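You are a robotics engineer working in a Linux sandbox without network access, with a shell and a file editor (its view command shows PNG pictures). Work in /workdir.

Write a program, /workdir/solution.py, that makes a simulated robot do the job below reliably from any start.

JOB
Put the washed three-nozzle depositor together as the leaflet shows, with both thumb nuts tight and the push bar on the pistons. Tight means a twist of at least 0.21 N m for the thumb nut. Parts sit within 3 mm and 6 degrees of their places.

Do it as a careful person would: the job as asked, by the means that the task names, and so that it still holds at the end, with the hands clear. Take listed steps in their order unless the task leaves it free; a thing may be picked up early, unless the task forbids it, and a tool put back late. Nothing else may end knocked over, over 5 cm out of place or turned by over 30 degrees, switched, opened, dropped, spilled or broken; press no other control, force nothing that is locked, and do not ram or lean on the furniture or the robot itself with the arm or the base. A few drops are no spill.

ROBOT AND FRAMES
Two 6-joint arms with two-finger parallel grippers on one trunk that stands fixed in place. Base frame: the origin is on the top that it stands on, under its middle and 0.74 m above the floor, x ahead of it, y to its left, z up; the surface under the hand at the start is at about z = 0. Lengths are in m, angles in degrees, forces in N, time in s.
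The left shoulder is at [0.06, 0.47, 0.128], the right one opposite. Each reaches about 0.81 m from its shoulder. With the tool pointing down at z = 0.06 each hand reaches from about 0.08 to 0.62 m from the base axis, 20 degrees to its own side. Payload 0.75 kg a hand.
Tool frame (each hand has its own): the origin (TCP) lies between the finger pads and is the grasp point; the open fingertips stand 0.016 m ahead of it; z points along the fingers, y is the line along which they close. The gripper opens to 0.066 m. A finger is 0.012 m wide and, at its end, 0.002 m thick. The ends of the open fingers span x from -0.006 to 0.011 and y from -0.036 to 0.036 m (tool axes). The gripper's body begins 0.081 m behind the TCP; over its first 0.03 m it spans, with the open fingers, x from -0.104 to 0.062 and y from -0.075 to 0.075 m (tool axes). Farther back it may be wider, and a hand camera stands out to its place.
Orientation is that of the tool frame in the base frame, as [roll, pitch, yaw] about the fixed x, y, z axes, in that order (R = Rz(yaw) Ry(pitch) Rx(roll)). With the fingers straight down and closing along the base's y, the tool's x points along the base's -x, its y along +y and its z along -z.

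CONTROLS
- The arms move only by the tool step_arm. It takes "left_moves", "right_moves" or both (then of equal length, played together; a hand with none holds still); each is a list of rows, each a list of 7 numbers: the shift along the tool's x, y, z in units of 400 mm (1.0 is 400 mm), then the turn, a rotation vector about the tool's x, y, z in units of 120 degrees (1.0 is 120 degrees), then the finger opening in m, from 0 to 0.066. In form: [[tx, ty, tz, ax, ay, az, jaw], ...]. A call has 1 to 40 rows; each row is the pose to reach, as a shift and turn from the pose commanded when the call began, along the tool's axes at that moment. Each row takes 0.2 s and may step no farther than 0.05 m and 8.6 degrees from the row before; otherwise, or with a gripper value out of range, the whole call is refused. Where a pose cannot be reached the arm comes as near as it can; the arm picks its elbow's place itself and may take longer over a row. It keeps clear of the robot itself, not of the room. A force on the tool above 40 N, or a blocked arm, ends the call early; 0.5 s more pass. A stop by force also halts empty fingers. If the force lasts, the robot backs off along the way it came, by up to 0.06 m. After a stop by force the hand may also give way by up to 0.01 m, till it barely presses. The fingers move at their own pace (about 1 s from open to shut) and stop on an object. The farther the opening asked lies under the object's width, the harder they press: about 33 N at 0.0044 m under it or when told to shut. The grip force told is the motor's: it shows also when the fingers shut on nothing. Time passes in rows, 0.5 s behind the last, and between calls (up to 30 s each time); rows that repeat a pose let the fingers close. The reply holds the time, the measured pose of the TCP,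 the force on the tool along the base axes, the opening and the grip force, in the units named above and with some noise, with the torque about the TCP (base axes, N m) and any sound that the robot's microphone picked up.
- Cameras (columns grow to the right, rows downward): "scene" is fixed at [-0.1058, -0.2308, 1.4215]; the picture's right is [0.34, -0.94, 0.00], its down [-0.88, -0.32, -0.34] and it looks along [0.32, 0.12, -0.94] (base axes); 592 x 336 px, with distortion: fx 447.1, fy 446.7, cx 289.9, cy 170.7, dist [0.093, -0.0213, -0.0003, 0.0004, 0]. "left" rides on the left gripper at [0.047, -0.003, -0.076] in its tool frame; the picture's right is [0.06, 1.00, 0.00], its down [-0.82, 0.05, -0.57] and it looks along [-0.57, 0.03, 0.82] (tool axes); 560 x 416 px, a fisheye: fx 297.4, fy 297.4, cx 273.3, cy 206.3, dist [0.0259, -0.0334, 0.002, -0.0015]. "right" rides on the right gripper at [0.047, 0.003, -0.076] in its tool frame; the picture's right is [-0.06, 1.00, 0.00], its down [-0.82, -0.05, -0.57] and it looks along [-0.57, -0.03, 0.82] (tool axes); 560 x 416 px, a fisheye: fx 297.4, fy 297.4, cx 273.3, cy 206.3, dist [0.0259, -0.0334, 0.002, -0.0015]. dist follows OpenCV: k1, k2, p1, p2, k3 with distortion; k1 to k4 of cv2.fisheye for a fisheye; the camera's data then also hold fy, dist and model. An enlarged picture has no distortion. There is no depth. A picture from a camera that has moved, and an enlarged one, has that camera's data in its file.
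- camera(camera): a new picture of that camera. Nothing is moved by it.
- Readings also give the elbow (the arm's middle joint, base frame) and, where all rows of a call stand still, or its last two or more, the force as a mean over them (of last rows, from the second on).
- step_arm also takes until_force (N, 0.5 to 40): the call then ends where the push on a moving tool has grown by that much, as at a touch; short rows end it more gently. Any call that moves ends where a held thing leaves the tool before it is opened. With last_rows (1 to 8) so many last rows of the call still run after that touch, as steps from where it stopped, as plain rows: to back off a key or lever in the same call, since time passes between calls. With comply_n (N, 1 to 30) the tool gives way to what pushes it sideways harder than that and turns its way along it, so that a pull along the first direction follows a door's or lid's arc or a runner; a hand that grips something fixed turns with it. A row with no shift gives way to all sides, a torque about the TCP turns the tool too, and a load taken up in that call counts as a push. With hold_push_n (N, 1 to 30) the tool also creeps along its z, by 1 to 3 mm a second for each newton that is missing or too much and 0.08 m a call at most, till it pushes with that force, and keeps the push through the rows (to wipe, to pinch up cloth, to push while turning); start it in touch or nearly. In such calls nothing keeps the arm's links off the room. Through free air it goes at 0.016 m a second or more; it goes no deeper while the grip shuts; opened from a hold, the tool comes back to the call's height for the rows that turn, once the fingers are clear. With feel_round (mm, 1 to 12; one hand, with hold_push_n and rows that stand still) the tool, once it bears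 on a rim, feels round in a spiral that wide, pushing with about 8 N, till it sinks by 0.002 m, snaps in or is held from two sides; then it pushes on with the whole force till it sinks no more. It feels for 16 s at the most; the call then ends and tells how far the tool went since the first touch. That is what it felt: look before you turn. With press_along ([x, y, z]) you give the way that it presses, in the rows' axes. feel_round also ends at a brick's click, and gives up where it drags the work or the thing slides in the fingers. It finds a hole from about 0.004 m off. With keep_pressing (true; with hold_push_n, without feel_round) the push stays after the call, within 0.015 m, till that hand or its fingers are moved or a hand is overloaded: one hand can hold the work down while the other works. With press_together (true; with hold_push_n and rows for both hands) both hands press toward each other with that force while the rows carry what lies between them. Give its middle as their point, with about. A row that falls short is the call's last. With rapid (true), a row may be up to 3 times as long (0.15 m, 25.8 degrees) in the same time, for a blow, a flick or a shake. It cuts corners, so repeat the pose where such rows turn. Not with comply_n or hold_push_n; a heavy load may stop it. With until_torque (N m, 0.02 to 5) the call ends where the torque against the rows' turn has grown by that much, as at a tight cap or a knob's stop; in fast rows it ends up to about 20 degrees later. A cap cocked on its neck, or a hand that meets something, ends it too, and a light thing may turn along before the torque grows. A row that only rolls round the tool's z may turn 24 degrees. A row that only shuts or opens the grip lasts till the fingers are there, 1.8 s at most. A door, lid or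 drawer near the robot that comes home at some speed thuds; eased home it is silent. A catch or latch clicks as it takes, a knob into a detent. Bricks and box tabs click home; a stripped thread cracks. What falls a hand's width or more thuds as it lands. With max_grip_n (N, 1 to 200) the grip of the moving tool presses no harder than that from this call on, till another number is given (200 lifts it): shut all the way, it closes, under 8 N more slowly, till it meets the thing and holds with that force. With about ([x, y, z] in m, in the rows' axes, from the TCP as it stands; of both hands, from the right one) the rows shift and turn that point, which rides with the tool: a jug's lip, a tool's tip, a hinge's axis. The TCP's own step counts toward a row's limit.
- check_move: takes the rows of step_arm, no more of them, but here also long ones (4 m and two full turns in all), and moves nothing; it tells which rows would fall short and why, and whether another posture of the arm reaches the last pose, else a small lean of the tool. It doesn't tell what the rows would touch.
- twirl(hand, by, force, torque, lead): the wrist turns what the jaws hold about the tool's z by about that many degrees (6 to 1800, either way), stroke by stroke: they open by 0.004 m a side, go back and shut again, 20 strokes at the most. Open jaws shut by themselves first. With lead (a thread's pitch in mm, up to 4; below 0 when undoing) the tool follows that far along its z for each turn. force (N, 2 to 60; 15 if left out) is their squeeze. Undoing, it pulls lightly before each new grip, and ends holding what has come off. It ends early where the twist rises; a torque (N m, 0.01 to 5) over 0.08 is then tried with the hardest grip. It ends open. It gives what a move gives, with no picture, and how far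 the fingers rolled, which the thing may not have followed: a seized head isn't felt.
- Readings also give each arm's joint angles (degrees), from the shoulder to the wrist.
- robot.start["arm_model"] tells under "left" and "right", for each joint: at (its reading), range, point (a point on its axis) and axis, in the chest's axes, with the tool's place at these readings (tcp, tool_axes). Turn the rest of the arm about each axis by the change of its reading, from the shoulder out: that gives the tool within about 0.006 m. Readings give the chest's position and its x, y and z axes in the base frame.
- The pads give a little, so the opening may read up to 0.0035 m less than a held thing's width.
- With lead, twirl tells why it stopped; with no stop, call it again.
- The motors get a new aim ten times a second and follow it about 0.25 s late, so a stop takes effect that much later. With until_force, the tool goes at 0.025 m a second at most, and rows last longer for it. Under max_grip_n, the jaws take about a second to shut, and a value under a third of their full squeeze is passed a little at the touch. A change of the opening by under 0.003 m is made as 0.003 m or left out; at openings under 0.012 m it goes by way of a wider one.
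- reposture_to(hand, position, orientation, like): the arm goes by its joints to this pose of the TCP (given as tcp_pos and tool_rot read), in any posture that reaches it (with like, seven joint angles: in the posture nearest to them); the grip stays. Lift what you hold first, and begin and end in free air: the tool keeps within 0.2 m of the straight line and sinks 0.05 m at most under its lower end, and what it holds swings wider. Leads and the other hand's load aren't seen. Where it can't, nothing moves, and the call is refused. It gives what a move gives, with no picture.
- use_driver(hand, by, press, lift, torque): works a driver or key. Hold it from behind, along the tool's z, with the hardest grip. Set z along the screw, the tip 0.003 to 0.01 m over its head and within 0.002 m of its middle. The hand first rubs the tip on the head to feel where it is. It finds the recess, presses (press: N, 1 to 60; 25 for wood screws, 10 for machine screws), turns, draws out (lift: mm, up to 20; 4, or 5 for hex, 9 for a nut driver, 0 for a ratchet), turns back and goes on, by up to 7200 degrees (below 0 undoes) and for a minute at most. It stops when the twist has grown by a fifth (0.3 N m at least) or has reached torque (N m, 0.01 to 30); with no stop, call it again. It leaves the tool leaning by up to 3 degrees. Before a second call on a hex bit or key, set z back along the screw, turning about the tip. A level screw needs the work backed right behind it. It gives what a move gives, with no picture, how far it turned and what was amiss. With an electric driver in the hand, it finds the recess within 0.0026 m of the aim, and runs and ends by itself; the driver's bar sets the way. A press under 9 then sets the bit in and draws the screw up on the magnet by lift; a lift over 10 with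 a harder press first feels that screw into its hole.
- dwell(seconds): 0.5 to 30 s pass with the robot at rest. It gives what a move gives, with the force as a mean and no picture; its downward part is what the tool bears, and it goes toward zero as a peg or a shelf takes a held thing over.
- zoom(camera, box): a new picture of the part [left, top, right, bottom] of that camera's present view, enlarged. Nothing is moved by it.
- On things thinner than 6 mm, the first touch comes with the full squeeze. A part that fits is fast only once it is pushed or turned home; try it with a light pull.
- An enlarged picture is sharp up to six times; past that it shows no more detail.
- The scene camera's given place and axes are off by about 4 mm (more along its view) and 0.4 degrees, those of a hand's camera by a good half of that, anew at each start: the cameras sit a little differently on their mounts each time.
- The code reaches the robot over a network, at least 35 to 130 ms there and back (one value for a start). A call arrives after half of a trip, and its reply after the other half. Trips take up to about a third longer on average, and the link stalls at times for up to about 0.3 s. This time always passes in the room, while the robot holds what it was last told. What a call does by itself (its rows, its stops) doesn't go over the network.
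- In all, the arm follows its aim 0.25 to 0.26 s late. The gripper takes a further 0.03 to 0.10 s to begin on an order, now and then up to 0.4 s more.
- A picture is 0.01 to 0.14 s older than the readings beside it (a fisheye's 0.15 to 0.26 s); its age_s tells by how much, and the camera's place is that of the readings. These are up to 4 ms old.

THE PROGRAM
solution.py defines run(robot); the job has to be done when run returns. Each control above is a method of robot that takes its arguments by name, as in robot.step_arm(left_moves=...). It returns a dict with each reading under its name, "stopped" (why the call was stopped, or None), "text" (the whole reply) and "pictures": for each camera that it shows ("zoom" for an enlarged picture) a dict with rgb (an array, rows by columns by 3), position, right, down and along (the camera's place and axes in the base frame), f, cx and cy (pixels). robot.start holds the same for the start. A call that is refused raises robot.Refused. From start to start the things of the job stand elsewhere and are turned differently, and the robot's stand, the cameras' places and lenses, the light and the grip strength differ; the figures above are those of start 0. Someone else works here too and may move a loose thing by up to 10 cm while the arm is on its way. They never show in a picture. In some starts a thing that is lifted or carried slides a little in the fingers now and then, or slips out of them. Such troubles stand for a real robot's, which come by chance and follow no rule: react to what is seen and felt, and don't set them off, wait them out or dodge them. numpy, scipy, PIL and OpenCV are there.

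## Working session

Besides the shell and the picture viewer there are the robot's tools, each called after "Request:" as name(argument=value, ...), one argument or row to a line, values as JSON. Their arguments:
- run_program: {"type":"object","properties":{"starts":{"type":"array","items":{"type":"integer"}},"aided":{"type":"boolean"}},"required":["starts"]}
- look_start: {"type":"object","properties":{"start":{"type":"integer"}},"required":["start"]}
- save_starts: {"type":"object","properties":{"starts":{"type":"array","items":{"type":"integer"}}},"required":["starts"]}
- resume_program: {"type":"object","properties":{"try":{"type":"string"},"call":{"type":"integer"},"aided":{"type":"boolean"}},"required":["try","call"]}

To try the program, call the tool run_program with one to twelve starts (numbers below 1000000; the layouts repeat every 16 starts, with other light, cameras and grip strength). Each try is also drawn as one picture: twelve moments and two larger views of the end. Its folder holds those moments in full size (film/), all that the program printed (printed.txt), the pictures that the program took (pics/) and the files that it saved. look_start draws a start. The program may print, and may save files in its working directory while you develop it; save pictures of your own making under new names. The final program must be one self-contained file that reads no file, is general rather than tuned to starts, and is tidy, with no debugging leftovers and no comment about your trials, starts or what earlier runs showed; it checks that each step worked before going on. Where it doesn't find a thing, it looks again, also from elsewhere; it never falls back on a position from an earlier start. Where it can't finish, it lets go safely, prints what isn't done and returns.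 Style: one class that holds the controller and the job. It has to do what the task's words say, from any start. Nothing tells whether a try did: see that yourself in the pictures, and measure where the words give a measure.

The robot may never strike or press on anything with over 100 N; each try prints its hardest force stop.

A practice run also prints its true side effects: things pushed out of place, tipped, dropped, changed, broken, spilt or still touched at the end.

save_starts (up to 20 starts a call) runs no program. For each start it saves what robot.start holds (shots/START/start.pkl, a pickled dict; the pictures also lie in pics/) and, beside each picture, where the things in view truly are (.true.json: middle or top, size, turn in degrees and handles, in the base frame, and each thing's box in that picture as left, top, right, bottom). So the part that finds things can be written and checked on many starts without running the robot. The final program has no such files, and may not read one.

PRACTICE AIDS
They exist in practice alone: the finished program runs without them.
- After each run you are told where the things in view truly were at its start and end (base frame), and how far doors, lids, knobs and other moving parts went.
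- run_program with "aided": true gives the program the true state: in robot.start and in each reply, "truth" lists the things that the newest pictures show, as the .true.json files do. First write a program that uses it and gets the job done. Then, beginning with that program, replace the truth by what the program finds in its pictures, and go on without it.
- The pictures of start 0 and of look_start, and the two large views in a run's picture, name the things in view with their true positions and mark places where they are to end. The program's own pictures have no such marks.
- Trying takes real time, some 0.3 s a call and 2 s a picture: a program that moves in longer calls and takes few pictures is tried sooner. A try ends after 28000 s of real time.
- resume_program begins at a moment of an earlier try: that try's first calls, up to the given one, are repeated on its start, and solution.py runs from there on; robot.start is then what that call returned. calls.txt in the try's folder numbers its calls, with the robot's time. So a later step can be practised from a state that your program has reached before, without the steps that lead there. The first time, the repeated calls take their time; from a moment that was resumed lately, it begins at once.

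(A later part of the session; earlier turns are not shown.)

Request:
run_program(
  starts=[24,25,26,27,28,29,30,31],
  aided=true,
)

```text
start 24: the program ran to its end; ended at 44 s after 38 calls; force stops 0; side effects: none; picture: runs/029_start24/film.png
truly, at the start (base frame, m): depositor frame middle [0.339, 0.053, 0.086], turned -158.0 degrees; depositor nozzle middle [0.327, 0.347, 0.04], turned -89.0 degrees; depositor barrel middle [0.478, 0.451, 0.02], turned -173.0 degrees; depositor piston middle [0.34, -0.13, 0.074], turned -131.0 degrees; depositor nozzle middle [0.328, 0.285, 0.04], turned -89.0 degrees; depositor barrel middle [0.408, 0.287, 0.048], turned -89.0 degrees; depositor piston middle [0.412, -0.25, 0.074], turned -90.0 degrees; depositor nozzle middle [0.33, 0.224, 0.04], turned -89.0 degrees; depositor barrel middle [0.482, 0.234, 0.043], turned -96.0 degrees; depositor piston middle [0.446, -0.371, 0.074], turned -72.0 degrees; clamp plate middle [0.268, -0.25, 0.024], turned -90.0 degrees; push bar middle [0.344, -0.25, 0.027], turned -90.0 degrees; thumb nut middle [0.255, 0.392, 0.012], turned -161.0 degrees; thumb nut middle [0.272, 0.307, 0.017], turned -175.0 degrees; piston drainer middle [0.34, -0.25, 0.01], turned -90.0 degrees; barrel drainer middle [0.34, 0.286, 0.024], turned -89.0 degrees
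truly, at the end (base frame, m): depositor frame middle [0.339, 0.053, 0.086], turned -158.0 degrees; depositor nozzle middle [0.327, 0.347, 0.04], turned -89.0 degrees; depositor barrel middle [0.478, 0.451, 0.02], turned -173.0 degrees; depositor piston middle [0.34, -0.13, 0.074], turned -131.0 degrees; depositor nozzle middle [0.328, 0.285, 0.04], turned -89.0 degrees; depositor barrel middle [0.408, 0.287, 0.048], turned -89.0 degrees; depositor piston middle [0.412, -0.25, 0.074], turned -90.0 degrees; depositor nozzle middle [0.33, 0.224, 0.04], turned -89.0 degrees; depositor barrel middle [0.482, 0.234, 0.043], turned -96.0 degrees; depositor piston middle [0.446, -0.371, 0.074], turned -72.0 degrees; clamp plate middle [0.268, -0.25, 0.024], turned -90.0 degrees; push bar middle [0.344, -0.25, 0.027], turned -90.0 degrees; thumb nut middle [0.255, 0.392, 0.012], turned -161.0 degrees; thumb nut middle [0.272, 0.307, 0.017], turned -175.0 degrees; piston drainer middle [0.34, -0.25, 0.01], turned -90.0 degrees; barrel drainer middle [0.34, 0.286, 0.024], turned -89.0 degrees

start 25: the program ran to its end; ended at 47 s after 38 calls; force stops 0; side effects: none; picture: runs/029_start25/film.png
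truly, at the start (base frame, m): depositor frame middle [0.235, 0.048, 0.086], turned 164.0 degrees; depositor nozzle middle [0.319, 0.373, 0.04], turned -92.0 degrees; depositor barrel middle [0.168, 0.346, 0.02], turned -95.0 degrees; depositor piston middle [0.536, -0.326, 0.011], turned 92.0 degrees; depositor nozzle middle [0.317, 0.311, 0.04], turned -92.0 degrees; depositor barrel middle [0.25, 0.41, 0.048], turned 100.0 degrees; depositor piston middle [0.408, -0.452, 0.011], turned -16.0 degrees; depositor nozzle middle [0.315, 0.249, 0.04], turned -92.0 degrees; depositor barrel middle [0.49, 0.223, 0.037], turned -153.0 degrees; depositor piston middle [0.411, -0.312, 0.074], turned -87.0 degrees; clamp plate middle [0.263, -0.248, 0.024], turned -87.0 degrees; push bar middle [0.339, -0.243, 0.027], turned -87.0 degrees; thumb nut middle [0.447, 0.29, 0.012], turned 105.0 degrees; thumb nut middle [0.227, 0.19, 0.009], turned 24.0 degrees; piston drainer middle [0.335, -0.244, 0.01], turned -87.0 degrees; depositor leaflet middle [0.604, 0.036, 0.133], turned -92.0 degrees
truly, at the end (base frame, m): depositor frame middle [0.235, 0.048, 0.086], turned 164.0 degrees; depositor nozzle middle [0.319, 0.373, 0.04], turned -92.0 degrees; depositor barrel middle [0.168, 0.346, 0.02], turned -95.0 degrees; depositor piston middle [0.536, -0.326, 0.011], turned 92.0 degrees; depositor nozzle middle [0.317, 0.311, 0.04], turned -92.0 degrees; depositor barrel middle [0.25, 0.41, 0.048], turned 100.0 degrees; depositor piston middle [0.408, -0.452, 0.011], turned -16.0 degrees; depositor nozzle middle [0.315, 0.249, 0.04], turned -92.0 degrees; depositor barrel middle [0.49, 0.223, 0.037], turned -153.0 degrees; depositor piston middle [0.411, -0.312, 0.074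], turned -87.0 degrees; clamp plate middle [0.263, -0.248, 0.024], turned -87.0 degrees; push bar middle [0.339, -0.243, 0.027], turned -87.0 degrees; thumb nut middle [0.447, 0.29, 0.012], turned 105.0 degrees; thumb nut middle [0.227, 0.19, 0.009], turned 24.0 degrees; piston drainer middle [0.335, -0.244, 0.01], turned -87.0 degrees; barrel drainer middle [0.329, 0.311, 0.024], turned -92.0 degrees

start 26: the program ran to its end; ended at 45 s after 38 calls; force stops 0; side effects: none; picture: runs/029_start26/film.png
truly, at the start (base frame, m): depositor frame middle [0.242, 0.029, 0.086], turned 34.0 degrees; depositor nozzle middle [0.328, 0.362, 0.04], turned -90.0 degrees; depositor barrel middle [0.513, 0.376, 0.019], turned -93.0 degrees; depositor piston middle [0.414, -0.13, 0.074], turned 93.0 degrees; depositor nozzle middle [0.328, 0.3, 0.04], turned -90.0 degrees; depositor barrel middle [0.408, 0.3, 0.048], turned -90.0 degrees; depositor piston middle [0.54, -0.342, 0.011], turned 90.0 degrees; depositor nozzle middle [0.328, 0.239, 0.04], turned -90.0 degrees; depositor barrel middle [0.408, 0.233, 0.048], turned -90.0 degrees; depositor piston middle [0.4, -0.353, 0.074], turned 84.0 degrees; clamp plate middle [0.265, -0.25, 0.024], turned -89.0 degrees; push bar middle [0.341, -0.249, 0.027], turned -89.0 degrees; thumb nut middle [0.22, 0.378, 0.01], turned -128.0 degrees; thumb nut middle [0.249, 0.287, 0.017], turned -156.0 degrees; depositor leaflet middle [0.583, -0.023, 0.133], turned -89.0 degrees; piston drainer middle [0.337, -0.249, 0.01], turned -89.0 degrees
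truly, at the end (base frame, m): depositor frame middle [0.242, 0.029, 0.086], turned 34.0 degrees; depositor nozzle middle [0.328, 0.362, 0.04], turned -90.0 degrees; depositor barrel middle [0.513, 0.376, 0.019], turned -93.0 degrees; depositor piston middle [0.414, -0.13, 0.074], turned 93.0 degrees; depositor nozzle middle [0.328, 0.3, 0.04], turned -90.0 degrees; depositor barrel middle [0.408, 0.3, 0.048], turned -90.0 degrees; depositor piston middle [0.54, -0.342, 0.011], turned 90.0 degrees; depositor nozzle middle [0.328, 0.239, 0.04], turned -90.0 degrees; depositor barrel middle [0.408, 0.233, 0.048], turned -90.0 degrees; depositor piston middle [0.4, -0.353, 0.074], turned 84.0 degrees; clamp plate middle [0.265, -0.25, 0.024], turned -89.0 degrees; push bar middle [0.341, -0.249, 0.027], turned -89.0 degrees; thumb nut middle [0.22, 0.378, 0.01], turned -128.0 degrees; thumb nut middle [0.249, 0.287, 0.017], turned -156.0 degrees; piston drainer middle [0.337, -0.249, 0.01], turned -89.0 degrees; barrel drainer middle [0.34, 0.3, 0.024], turned -90.0 degrees

start 27: the program ran to its end; ended at 45 s after 38 calls; force stops 0; side effects: none; picture: runs/029_start27/film.png
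truly, at the start (base frame, m): depositor frame middle [0.227, 0.029, 0.086], turned -27.0 degrees; depositor nozzle middle [0.322, 0.37, 0.04], turned -86.0 degrees; depositor barrel middle [0.375, 0.461, 0.019], turned -177.0 degrees; depositor piston middle [0.324, -0.136, 0.074], turned -97.0 degrees; depositor nozzle middle [0.326, 0.309, 0.04], turned -86.0 degrees; depositor barrel middle [0.438, 0.377, 0.048], turned 30.0 degrees; depositor piston middle [0.434, -0.049, 0.011], turned -6.0 degrees; depositor nozzle middle [0.33, 0.247, 0.04], turned -86.0 degrees; depositor barrel middle [0.492, 0.301, 0.019], turned 94.0 degrees; depositor piston middle [0.517, -0.432, 0.011], turned -124.0 degrees; clamp plate middle [0.268, -0.25, 0.024], turned -90.0 degrees; push bar middle [0.344, -0.25, 0.027], turned -90.0 degrees; thumb nut middle [0.259, 0.218, 0.017], turned 7.0 degrees; thumb nut middle [0.26, 0.398, 0.017], turned 140.0 degrees; piston drainer middle [0.34, -0.25, 0.01], turned -90.0 degrees; depositor leaflet middle [0.577, -0.017, 0.133], turned -91.0 degrees
truly, at the end (base frame, m): depositor frame middle [0.227, 0.029, 0.086], turned -27.0 degrees; depositor nozzle middle [0.322, 0.37, 0.04], turned -86.0 degrees; depositor barrel middle [0.375, 0.461, 0.019], turned -177.0 degrees; depositor piston middle [0.324, -0.136, 0.074], turned -97.0 degrees; depositor nozzle middle [0.326, 0.309, 0.04], turned -86.0 degrees; depositor barrel middle [0.438, 0.377, 0.048], turned 30.0 degrees; depositor piston middle [0.434, -0.049, 0.011], turned -6.0 degrees; depositor nozzle middle [0.33, 0.247, 0.04], turned -86.0 degrees; depositor barrel middle [0.492, 0.301, 0.019], turned 94.0 degrees; depositor piston middle [0.517, -0.432, 0.011],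 turned -124.0 degrees; clamp plate middle [0.268, -0.25, 0.024], turned -90.0 degrees; push bar middle [0.344, -0.25, 0.027], turned -90.0 degrees; thumb nut middle [0.259, 0.218, 0.017], turned 7.0 degrees; thumb nut middle [0.26, 0.398, 0.017], turned 140.0 degrees; piston drainer middle [0.34, -0.25, 0.01], turned -90.0 degrees; barrel drainer middle [0.338, 0.309, 0.024], turned -86.0 degrees

start 28: the program ran to its end; ended at 46 s after 38 calls; force stops 0; side effects: none; picture: runs/029_start28/film.png
truly, at the start (base frame, m): depositor frame middle [0.226, 0.046, 0.086], turned 173.0 degrees; depositor nozzle middle [0.33, 0.376, 0.04], turned -91.0 degrees; depositor barrel middle [0.41, 0.38, 0.048], turned -91.0 degrees; depositor piston middle [0.432, -0.038, 0.011], turned -176.0 degrees; depositor nozzle middle [0.328, 0.315, 0.04], turned -91.0 degrees; depositor barrel middle [0.435, 0.277, 0.048], turned 74.0 degrees; depositor piston middle [0.395, -0.455, 0.011], turned -9.0 degrees; depositor nozzle middle [0.327, 0.253, 0.04], turned -91.0 degrees; depositor barrel middle [0.454, 0.107, 0.04], turned 154.0 degrees; depositor piston middle [0.527, -0.317, 0.011], turned -100.0 degrees; clamp plate middle [0.274, -0.231, 0.024], turned -95.0 degrees; push bar middle [0.35, -0.237, 0.027], turned -95.0 degrees; thumb nut middle [0.219, 0.329, 0.011], turned 161.0 degrees; thumb nut middle [0.243, 0.242, 0.017], turned -3.0 degrees; piston drainer middle [0.346, -0.237, 0.01], turned -95.0 degrees; barrel drainer middle [0.34, 0.314, 0.024], turned -91.0 degrees
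truly, at the end (base frame, m): depositor frame middle [0.226, 0.046, 0.086], turned 173.0 degrees; depositor nozzle middle [0.33, 0.376, 0.04], turned -91.0 degrees; depositor barrel middle [0.41, 0.38, 0.048], turned -91.0 degrees; depositor piston middle [0.432, -0.038, 0.011], turned -176.0 degrees; depositor nozzle middle [0.328, 0.315, 0.04], turned -91.0 degrees; depositor barrel middle [0.435, 0.277, 0.048], turned 74.0 degrees; depositor piston middle [0.395, -0.455, 0.011], turned -9.0 degrees; depositor nozzle middle [0.327, 0.253, 0.04], turned -91.0 degrees; depositor barrel middle [0.454, 0.107, 0.04], turned 154.0 degrees; depositor piston middle [0.527, -0.317, 0.011], turned -100.0 degrees; clamp plate middle [0.274, -0.231, 0.024], turned -95.0 degrees; push bar middle [0.35, -0.237, 0.027], turned -95.0 degrees; thumb nut middle [0.219, 0.329, 0.011], turned 161.0 degrees; thumb nut middle [0.243, 0.242, 0.017], turned -3.0 degrees; piston drainer middle [0.346, -0.237, 0.01], turned -95.0 degrees; barrel drainer middle [0.34, 0.314, 0.024], turned -91.0 degrees

start 29: the program ran to its end; ended at 46 s after 38 calls; force stops 0; side effects: none; picture: runs/029_start29/film.png
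truly, at the start (base frame, m): depositor frame middle [0.339, 0.049, 0.086], turned -172.0 degrees; depositor nozzle middle [0.328, 0.362, 0.04], turned -90.0 degrees; depositor barrel middle [0.445, 0.369, 0.048], turned -143.0 degrees; depositor piston middle [0.51, -0.181, 0.055], turned 164.0 degrees; depositor nozzle middle [0.328, 0.3, 0.04], turned -90.0 degrees; depositor barrel middle [0.235, 0.318, 0.048], turned 138.0 degrees; depositor piston middle [0.505, -0.128, 0.052], turned 83.0 degrees; depositor nozzle middle [0.328, 0.238, 0.04], turned -90.0 degrees; depositor barrel middle [0.325, 0.156, 0.02], turned -5.0 degrees; depositor piston middle [0.444, -0.294, 0.074], turned -172.0 degrees; clamp plate middle [0.268, -0.25, 0.024], turned -90.0 degrees; push bar middle [0.344, -0.25, 0.027], turned -90.0 degrees; thumb nut middle [0.256, 0.408, 0.012], turned 58.0 degrees; thumb nut middle [0.461, 0.263, 0.011], turned 169.0 degrees; piston drainer middle [0.34, -0.25, 0.01], turned -90.0 degrees; barrel drainer middle [0.34, 0.3, 0.024], turned -90.0 degrees
truly, at the end (base frame, m): depositor frame middle [0.339, 0.049, 0.086], turned -172.0 degrees; depositor nozzle middle [0.328, 0.362, 0.04], turned -90.0 degrees; depositor barrel middle [0.445, 0.369, 0.048], turned -143.0 degrees; depositor piston middle [0.51, -0.181, 0.055], turned 164.0 degrees; depositor nozzle middle [0.328, 0.3, 0.04], turned -90.0 degrees; depositor barrel middle [0.235, 0.318, 0.048], turned 138.0 degrees; depositor piston middle [0.505, -0.128, 0.052], turned 83.0 degrees; depositor nozzle middle [0.328, 0.238, 0.04], turned -90.0 degrees; depositor barrel middle [0.325, 0.156, 0.02], turned -5.0 degrees; depositor piston middle [0.444, -0.294, 0.074], turned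 -172.0 degrees; clamp plate middle [0.268, -0.25, 0.024], turned -90.0 degrees; push bar middle [0.344, -0.25, 0.027], turned -90.0 degrees; thumb nut middle [0.256, 0.408, 0.012], turned 58.0 degrees; thumb nut middle [0.461, 0.263, 0.011], turned 169.0 degrees; piston drainer middle [0.34, -0.25, 0.01], turned -90.0 degrees; barrel drainer middle [0.34, 0.3, 0.024], turned -90.0 degrees

start 30: the program ran to its end; ended at 45 s after 38 calls; force stops 0; side effects: none; picture: runs/029_start30/film.png
truly, at the start (base frame, m): depositor frame middle [0.287, 0.036, 0.086], turned -169.0 degrees; depositor nozzle middle [0.32, 0.367, 0.04], turned -88.0 degrees; depositor barrel middle [0.226, 0.456, 0.019], turned -171.0 degrees; depositor piston middle [0.447, -0.127, 0.074], turned -133.0 degrees; depositor nozzle middle [0.322, 0.306, 0.04], turned -88.0 degrees; depositor barrel middle [0.494, 0.311, 0.02], turned 87.0 degrees; depositor piston middle [0.447, -0.206, 0.074], turned -33.0 degrees; depositor nozzle middle [0.324, 0.244, 0.04], turned -88.0 degrees; depositor barrel middle [0.457, 0.145, 0.02], turned -173.0 degrees; depositor piston middle [0.34, -0.129, 0.074], turned -74.0 degrees; clamp plate middle [0.268, -0.25, 0.024], turned -90.0 degrees; push bar middle [0.344, -0.25, 0.027], turned -90.0 degrees; thumb nut middle [0.226, 0.314, 0.017], turned 160.0 degrees; thumb nut middle [0.257, 0.229, 0.017], turned -114.0 degrees; barrel drainer middle [0.334, 0.306, 0.024], turned -88.0 degrees; piston drainer middle [0.34, -0.25, 0.01], turned -90.0 degrees
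truly, at the end (base frame, m): depositor frame middle [0.287, 0.036, 0.086], turned -169.0 degrees; depositor nozzle middle [0.32, 0.367, 0.04], turned -88.0 degrees; depositor barrel middle [0.226, 0.456, 0.019], turned -171.0 degrees; depositor piston middle [0.447, -0.127, 0.074], turned -133.0 degrees; depositor nozzle middle [0.322, 0.306, 0.04], turned -88.0 degrees; depositor barrel middle [0.494, 0.311, 0.02], turned 87.0 degrees; depositor piston middle [0.447, -0.206, 0.074], turned -33.0 degrees; depositor nozzle middle [0.324, 0.244, 0.04], turned -88.0 degrees; depositor barrel middle [0.457, 0.145, 0.02], turned -173.0 degrees; depositor piston middle [0.34, -0.129, 0.074], turned -74.0 degrees; clamp plate middle [0.268, -0.25, 0.024], turned -90.0 degrees; push bar middle [0.344, -0.25, 0.027], turned -90.0 degrees; thumb nut middle [0.226, 0.314, 0.017], turned 160.0 degrees; thumb nut middle [0.257, 0.229, 0.017], turned -114.0 degrees; piston drainer middle [0.34, -0.25, 0.01], turned -90.0 degrees; barrel drainer middle [0.334, 0.306, 0.024], turned -88.0 degrees

start 31: the program ran to its end; ended at 46 s after 38 calls; force stops 0; side effects: none; picture: runs/029_start31/film.png
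truly, at the start (base frame, m): depositor frame middle [0.325, 0.023, 0.086], turned -18.0 degrees; depositor nozzle middle [0.328, 0.362, 0.04], turned -90.0 degrees; depositor barrel middle [0.502, 0.369, 0.019], turned 88.0 degrees; depositor piston middle [0.421, -0.463, 0.011], turned -2.0 degrees; depositor nozzle middle [0.328, 0.3, 0.04], turned -90.0 degrees; depositor barrel middle [0.504, 0.295, 0.019], turned -88.0 degrees; depositor piston middle [0.445, -0.23, 0.074], turned -55.0 degrees; depositor nozzle middle [0.328, 0.239, 0.04], turned -90.0 degrees; depositor barrel middle [0.437, 0.139, 0.019], turned 11.0 degrees; depositor piston middle [0.364, -0.459, 0.011], turned 23.0 degrees; clamp plate middle [0.268, -0.25, 0.024], turned -90.0 degrees; push bar middle [0.344, -0.25, 0.027], turned -90.0 degrees; thumb nut middle [0.246, 0.41, 0.01], turned 80.0 degrees; thumb nut middle [0.253, 0.216, 0.017], turned -37.0 degrees; depositor leaflet middle [0.605, 0.049, 0.133], turned -91.0 degrees; piston drainer middle [0.34, -0.25, 0.01], turned -90.0 degrees
truly, at the end (base frame, m): depositor frame middle [0.325, 0.023, 0.086], turned -18.0 degrees; depositor nozzle middle [0.328, 0.362, 0.04], turned -90.0 degrees; depositor barrel middle [0.502, 0.369, 0.019], turned 88.0 degrees; depositor piston middle [0.421, -0.463, 0.011], turned -2.0 degrees; depositor nozzle middle [0.328, 0.3, 0.04], turned -90.0 degrees; depositor barrel middle [0.504, 0.295, 0.019], turned -88.0 degrees; depositor piston middle [0.445, -0.23, 0.074], turned -55.0 degrees; depositor nozzle middle [0.328, 0.239, 0.04], turned -90.0 degrees; depositor barrel middle [0.437, 0.139, 0.019], turned 11.0 degrees; depositor piston middle [0.364, -0.459, 0.011], turned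 23.0 degrees; clamp plate middle [0.268, -0.25, 0.024], turned -90.0 degrees; push bar middle [0.344, -0.25, 0.027], turned -90.0 degrees; thumb nut middle [0.246, 0.41, 0.01], turned 80.0 degrees; thumb nut middle [0.253, 0.216, 0.017], turned -37.0 degrees; piston drainer middle [0.34, -0.25, 0.01], turned -90.0 degrees; barrel drainer middle [0.34, 0.3, 0.024], turned -90.0 degrees
```

```bash
cd /workdir && cat dev/a_geom.py dev/b_parts.py
```

```text
import functools
import itertools

import cv2
import numpy as np
from scipy.spatial import ConvexHull
from scipy.spatial.transform import Rotation

MM = 0.001
DEG = np.pi / 180
X, Y, Z = np.eye(3)


class Record:
    def __init__(self, **fields):
        self.__dict__.update(fields)


class Setback(Exception):
    """Something went otherwise than planned: the job has to take stock before it goes on."""


# ---------------------------------------------------------------- poses

def unit(v):
    v = np.asarray(v, float)
    return v / np.maximum(np.linalg.norm(v, axis=-1, keepdims=True), 1e-12)


def turn(vector):
    return cv2.Rodrigues(np.asarray(vector, float))[0]


def turn_vector(R):
    return Rotation.from_matrix(R).as_rotvec()


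def pose(p=(0, 0, 0), R=np.eye(3)):
    T = np.eye(4)
    T[:3, :3], T[:3, 3] = R, p
    return T


def inverse(T):
    return pose(-T[:3, :3].T @ T[:3, 3], T[:3, :3].T)


def apply(T, points):
    return np.asarray(points, float) @ T[:3, :3].T + T[:3, 3]


def shifted(T, offset):
    return pose(T[:3, 3] + offset, T[:3, :3])


def nudged(T, step):
    """T moved by step[:3] and turned about its own origin by step[3:], both in the outer axes."""
    return pose(T[:3, 3] + step[:3], turn(step[3:]) @ T[:3, :3])


def step_between(A, B):
    """The step with nudged(A, step) == B."""
    return np.r_[B[:3, 3] - A[:3, 3], turn_vector(B[:3, :3] @ A[:3, :3].T)]


def carried(a, b):
    """Takes a body's step about the point a to the same step about the point b."""
    rates = np.eye(6)
    rates[:3, 3:] = np.cross(np.eye(3), b - a).T
    return rates


def swing(a, b):
    """The shortest rotation that takes direction a to direction b."""
    axis = np.cross(a, b)
    if np.linalg.norm(axis) < 1e-9:
        axis = 1e-9 * unit(np.cross(a, X if abs(a[0]) < 0.9 else Y))
    return turn(unit(axis) * np.arctan2(np.linalg.norm(axis), np.dot(a, b)))


def angle(a, b):
    return float(np.arctan2(np.linalg.norm(np.cross(a, b)), np.dot(a, b)))


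def flat_pose(x, y, yaw, z=0.0):
    return pose((x, y, z), turn(Z * yaw))


def yaw_of(T):
    return float(np.arctan2(T[1, 0], T[0, 0]))


# ---------------------------------------------------------------- shapes (drawn in mm)
# A shape is a table of short edge pieces, for fitting to pictures, and a list of convex
# solids, for occlusion and clearance. A row of the table holds the piece's middle, its
# span, the normals of its two faces, the direction out of its ink, the ink, and whether
# it shows as an outline, as a crease or as both.

ANY, RED, BLUE, DARK, BAND = range(5)
OUTLINE, CREASE = 1, 2


def edge_rows(a, b, n1, n2, out, ink, shows, spacing=2.5):
    count = np.ceil(np.linalg.norm(b - a, axis=1) / spacing - 0.013).astype(int).clip(0)
    i = np.repeat(np.arange(len(a)), count)
    along = (np.arange(len(i)) - (np.cumsum(count) - count)[i] + 0.5) / count[i]
    return np.column_stack([(a[i] + (b - a)[i] * along[:, None]) * MM, (b - a)[i] / count[i, None] * MM,
                            n1[i], n2[i], unit(out[i]), np.full(len(i), ink), np.full(len(i), shows)])


def rounded_rectangle(half_x, half_y, radius, centre=(0, 0)):
    a = np.concatenate([np.linspace(k, k + 1, 7) for k in range(4)]) * np.pi / 2
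    normal = np.column_stack([np.cos(a), np.sin(a)])
    corner = np.repeat([[1, 1], [-1, 1], [-1, -1], [1, -1]], 7, axis=0) * [half_x - radius, half_y - radius]
    return corner + radius * normal + centre, normal


def circle(centre=(0, 0), hole=False, sides=48):
    """An outline of no size: the offsets of a profile round it are radii (negative ones for a hole)."""
    a = np.arange(sides) * 2 * np.pi / sides
    return np.tile(np.asarray(centre, float), (sides, 1)), np.column_stack([np.cos(a), np.sin(a)]) * (-1 if hole else 1)


def sweep(outline, profile, ink=ANY, creases=(), hidden=(), spacing=2.5):
    """Edges of a wall with the profile [(offset, z), ...], from the bottom up, drawn round an outline."""
    points, normal = outline
    profile = np.asarray(profile, float)
    rings = [np.column_stack([points + offset * normal, np.full(len(points), z)]) for offset, z in profile]
    slopes = np.vstack([[1, 0], unit(np.diff(profile, axis=0)), [-1, 0]])
    between = unit(normal + np.roll(normal, -1, axis=0))
    faces = [np.column_stack([dz * between, np.full(len(points), -dr)]) for dr, dz in slopes]
    rows = []
    for k, ring in enumerate(rings):
        convex = slopes[k, 0] * slopes[k + 1, 1] - slopes[k, 1] * slopes[k + 1, 0] > 0
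        piece = (ring, np.roll(ring, -1, axis=0), faces[k], faces[k + 1], faces[k] + faces[k + 1])
        if convex and k not in hidden:
            rows.append(edge_rows(*piece, ink, OUTLINE, spacing))
        if k in creases:
            rows.append(edge_rows(*piece, ANY, CREASE, spacing))
        if k and profile[k, 1] - profile[k - 1, 1] > 2 and np.cross(np.r_[ring[1, :2] - ring[0, :2], 0], faces[k][0])[2] < 0:
            before = np.roll(faces[k], 1, axis=0)
            rows.append(edge_rows(rings[k - 1], ring, before, faces[k], before + faces[k], ink, OUTLINE, spacing))
    return np.vstack(rows)


def painted(radius, z, out, ink, facing=None):
    """The border of a painted band on a cylinder (out: +1 or -1 along z), or of a disc facing up."""
    radial = np.column_stack([circle()[1], np.zeros(48)])
    ring = radial * radius + Z * z
    between = unit(radial + np.roll(radial, -1, axis=0))
    normal = between if facing is None else np.tile(facing, (48, 1))
    away = np.tile(Z * out, (48, 1)) if facing is None else between * out
    return edge_rows(ring, np.roll(ring, -1, axis=0), normal, normal, away, ink, CREASE)


def polyhedron(corners, ink=ANY, shows=OUTLINE, spacing=2.5):
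    corners = np.asarray(corners, float)
    hull = ConvexHull(corners)
    normals = hull.equations[:, :3]
    found = [(*np.delete(hull.simplices[i], k), i, j) for i in range(len(normals))
             for k, j in enumerate(hull.neighbors[i]) if i < j and normals[i] @ normals[j] < 0.9999]
    a, b, i, j = np.array(found).T
    return edge_rows(corners[a], corners[b], normals[i], normals[j], normals[i] + normals[j], ink, shows, spacing)


def solid(corners, holes=(), opaque=True):
    """A convex solid; holes are (x, y, radius) of bores along z."""
    corners = np.asarray(corners, float) * MM
    planes = np.unique(ConvexHull(corners).equations.round(7), axis=0)
    centre = (corners.min(axis=0) + corners.max(axis=0)) / 2
    return Record(planes=planes, corners=corners, holes=np.reshape(holes, (-1, 3)) * MM, opaque=opaque,
                  centre=centre, radius=np.linalg.norm(corners - centre, axis=1).max())


def box(xs, ys, zs):
    return list(itertools.product(xs, ys, zs))


def cone(r0, z0, r1, z1, centre=(0, 0), sides=16):
    ring = circle(sides=sides)[1]
    return np.vstack([np.column_stack([ring * r + centre, np.full(sides, z)]) for r, z in ((r0, z0), (r1, z1))])


def slab(half_x, half_y, radius, z0, z1, centre=(0, 0)):
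    points = rounded_rectangle(half_x, half_y, radius, centre)[0].reshape(4, 7, 2)[:, ::3].reshape(-1, 2)
    return [(x, y, z) for x, y in points for z in (z0, z1)]


def shape(name, edges, solids, round=False, rough=0.12):
    corners = np.vstack([part.corners for part in solids])
    return Record(name=name, edges=np.vstack(edges), solids=solids, round=round, rough=rough * MM, corners=corners, height=corners[:, 2].max())


def bevelled(z0, z1, bevel):
    return [(-bevel, z0), (0, z0 + bevel), (0, z1 - bevel), (-bevel, z1)]


def bore(radius, z0, z1, chamfer):
    return [(-radius - chamfer, z0), (-radius, z0 + chamfer), (-radius, z1 - chamfer), (-radius - chamfer, z1)]



# ---------------------------------------------------------------- the parts
# Each stands on its origin, with z up, as it does in the finished depositor.

SEATS = (-56.0, 0.0, 56.0)
STUDS = (-102.3, 102.3)
DECK, STUD_TOP, BOARD_TOP = 62.0, 171.0, 8.0


def frame_shape():
    holes = [(x, 0, 12.4) for x in SEATS]
    edges = [sweep(rounded_rectangle(116, 28.4, 3.6), bevelled(53, DECK, 0.6))]
    edges += [sweep(circle((x, 0), True, 24), [(-13.3, 53), (-13.3, DECK)], creases=(1,)) for x in SEATS]
    solids = [solid(slab(116, 28.4, 3.6, 53, DECK), holes)]
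    for x in STUDS:
        leg = [(x + a, b * half, z) for a in (-5.9, 5.9) for b in (-1, 1) for half, z in ((50, 11), (26.5, 53))]
        edges += [sweep(rounded_rectangle(13.2, 70, 2, (x, 0)), bevelled(0, 11, 1)), polyhedron(leg),
                  sweep(circle((x, 0)), [(4, DECK + 5), (4, STUD_TOP - 1.9), (3, STUD_TOP)], hidden=(0,))]
        solids += [solid(slab(13.2, 70, 2, 0, 11, (x, 0))), solid(leg), solid(cone(4, DECK, 4, STUD_TOP, (x, 0))),
                   solid(cone(7.5, DECK, 7.5, DECK + 5, (x, 0)))]
    return shape("frame", edges, solids)


def plate_shape():
    holes = [(x, 0, 16.2) for x in SEATS] + [(x, 0, 4.9) for x in STUDS]
    edges = [sweep(rounded_rectangle(116, 26, 7.7), bevelled(0, 8, 0.5), RED)]
    edges += [sweep(circle((x, 0), True, 24), bore(r, 0, 8, 1), RED, creases=(3,)) for x, _, r in holes]
    return shape("clamp plate", edges, [solid(slab(116, 26, 7.7, 0, 8), holes)])


def bar_shape():
    edges = [sweep(rounded_rectangle(82, 14, 10), bevelled(0, 14, 0.8), DARK)]
    edges += [sweep(circle((x, 0), True, 24), bore(4.6, 0, 14, 1.5), DARK, creases=(3,)) for x in SEATS]
    return shape("push bar", edges, [solid(slab(82, 14, 10, 0, 14), [(x, 0, 4.6) for x in SEATS])])


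def nozzle_shape():
    edges = [sweep(circle(), [(5.4, 0), (11.6, 30)], hidden=(1,)),
             sweep(circle(), [(15, 30), (15, 40), (13, 44)], creases=(2,)), painted(9, 44, 1, ANY, Z)]
    solids = [solid(cone(15, 30, 15, 40)), solid(cone(15, 40, 13, 44)), solid(cone(5.4, 0, 11.6, 30))]
    return shape("nozzle", edges, solids, round=True)


def barrel_shape():
    edges = [sweep(circle(), [(19.2, 0), (20, 0.8), (20, 79.2), (19.2, 80)]),
             painted(15.5, 0, 1, ANY, -Z), painted(15.5, 80, 1, ANY, Z)]
    for low, high in ((1.8, 6.8), (19.5, 20.5), (39.5, 40.5), (59.5, 60.5), (73.2, 78.2)):
        edges += [painted(20, low, -1, BAND), painted(20, high, 1, BAND)]
    return shape("barrel", edges, [solid(cone(20, 0, 20, 80), [(0, 0, 17)])], round=True)


def piston_shape():
    edges = [sweep(circle(), [(13, 0), (15, 2.5), (15, 15.2), (13.8, 16.2)]),
             painted(15, 8.3, -1, RED), painted(15, 9.9, 1, RED),
             sweep(circle(), [(7, 16.2), (7, 115)], hidden=(0,)),
             sweep(circle(), [(4, 115), (4, 129.3), (1.5, 133)], hidden=(0,))]
    solids = [solid(cone(15, 0, 15, 16)), solid(cone(7, 16, 7, 115)), solid(cone(4, 115, 3.5, 132))]
    return shape("piston", edges, solids, round=True)


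def nut_shape():
    edges = [sweep(circle(), [(13.3, 4.5), (14.6, 5.8), (14.6, 15.7), (13.3, 17)], DARK),
             sweep(circle(), [(8, 0), (8, 5)], DARK, hidden=(1,)),
             sweep(circle(hole=True), [(-4.2, 0), (-4.2, 17)], creases=(1,), hidden=(0, 1))]
    return shape("thumb nut", edges, [solid(cone(15, 5, 15, 17)), solid(cone(8, 0, 8, 5))], round=True, rough=0.45)


RACK = [(x, -12.0) for x in (-61.7, 0, 61.7)]


def left_drainer_shape():
    edges = [sweep(rounded_rectangle(100, 110, 12), bevelled(0, BOARD_TOP, 1), BLUE),
             sweep(rounded_rectangle(95, 21, 2, (0, -12)), bevelled(42, 48, 0.7))]
    solids = [solid(slab(100, 110, 12, 0, BOARD_TOP)), solid(slab(95, 21, 2, 42, 48, (0, -12)), [(x, y, 12.4) for x, y in RACK])]
    solids += [solid(box((x - 4, x + 4), (-33, 9), (BOARD_TOP, 42))) for x in (-91, 91)]
    solids += [solid(cone(3.5, BOARD_TOP, 3.5, 16, (x, -78))) for x in (-40, 40)]
    for x in (-67, 0, 67):
        edges.append(sweep(circle((x, 68), False, 24), [(14.5, BOARD_TOP), (14.5, 13), (12.5, 16)], hidden=(0,), creases=(2,)))
        solids.append(solid(cone(14.5, BOARD_TOP, 14.5, 16, (x, 68))))
    return shape("barrel drainer", edges, solids)


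def right_drainer_shape():
    edges = [sweep(rounded_rectangle(125, 110, 12), bevelled(0, BOARD_TOP, 1), BLUE)]
    solids = [solid(slab(125, 110, 12, 0, BOARD_TOP))]
    for x in (-70, 0, 70):
        edges.append(sweep(circle((x, 72), False, 24), [(19, BOARD_TOP), (19, 18)], hidden=(0,), creases=(1,)))
        solids.append(solid(cone(19, BOARD_TOP, 19, 18, (x, 72)), [(x, 72, 16)]))
    return shape("piston drainer", edges, solids)


def leaflet_shape():
    corners = [(x, y, z) for x in (-210, 210) for y, z in ((-93, 0), (59, 266), (61, 264), (-90, 0))]
    return shape("leaflet", [polyhedron(corners)], [solid(corners + box((-210, 210), (97,), (0,)))])


FRAME, PLATE, BAR = frame_shape(), plate_shape(), bar_shape()
NOZZLE, BARREL, PISTON, NUT = nozzle_shape(), barrel_shape(), piston_shape(), nut_shape()
LEFT_DRAINER, RIGHT_DRAINER, LEAFLET = left_drainer_shape(), right_drainer_shape(), leaflet_shape()

# The hand, in the tool's axes. A finger's y is counted from its gripping plane.
TIP, PAD_MIDDLE, WIDE_OPEN = 16.0, 3.4, 66.0
FINGER = [box((-1.3, 8.3), (0, 2.2), (TIP,)) + box((-19, 18), (5, 25), (-33,)),
          box((-19, 18), (5, 25), (-33,)) + box((-24, 29), (6, 26), (-46, -58)) + box((-20, 20), (8, 42), (-81,))]
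FINGER_OUTLINE = [((8.55, 2.23, TIP), (16.33, 21.51, -25), (1, 1, 1)), ((8.1, 0, TIP), (-1.3, 0, TIP), (0, -1, 1)),
                  ((-1.3, 0, TIP), (-23.6, 6.24, -45), (-1, -1, 0))]


@functools.lru_cache(maxsize=64)
def hand_shape(opening):
    """What a hand's camera sees of its own hand at an opening in mm."""
    edges, solids = [], [solid(box((-22, 22), (-75, 75), (-115, -71)))]
    for side in (-1, 1):
        solids += [solid((np.array(piece) + Y * opening / 2) * (1, side, 1)) for piece in FINGER]
        a, b, out = np.array(FINGER_OUTLINE).transpose(1, 0, 2)
        a, b = (a + 0.1 * (b - a) + Y * opening / 2) * (1, side, 1), (b - 0.1 * (b - a) + Y * opening / 2) * (1, side, 1)
        out = out * (1, side, 1)
        edges.append(edge_rows(a, b, out, -out, out, DARK, OUTLINE, 1.0))
    return shape("hand", edges, solids)


@functools.lru_cache(maxsize=64)
def hand_balls(opening):
    """Balls that fill the hand at an opening in mm: rows of x, y, z, radius and the gap that each should keep."""
    balls = [(x, y, -93, 14) for x in (-8, 8) for y in (-63, -42, -21, 0, 21, 42, 63)]
    balls += [(x, y, z, 22) for x, z in ((-45, -115), (-80, -117), (-104, -123)) for y in (-6, 6)]
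    balls += [(44, 0, -92, 18)] + [(0, 0, z, 35) for z in (-140, -170, -200)]
    for side, depth in itertools.product((-1, 1), (1.1, 4, 8, 13, 20, 28, 38, 49, 62, 74, 88)):
        low_x, high_x, low_y, high_y = (np.interp(depth, (0, 49, 62, 74, 88), bound) for bound in (
            (-1.3, -19, -24, -24, -20), (8.3, 18, 29, 29, 20), (0, 5, 6, 6, 8), (2.2, 25, 26, 26, 34)))
        radius = min((high_y - low_y) / 2, 6)
        balls += [(x, side * (opening / 2 + y), TIP - depth, radius)
                  for x in np.linspace(low_x + radius, high_x - radius, 3) for y in {low_y + radius, high_y - radius}]
    balls = np.unique(np.round(balls, 3), axis=0)
    return np.column_stack([balls, np.interp(TIP - balls[:, 2], (0, 30, 100, 200), (1.5, 2.5, 5, 12))]) * MM
```

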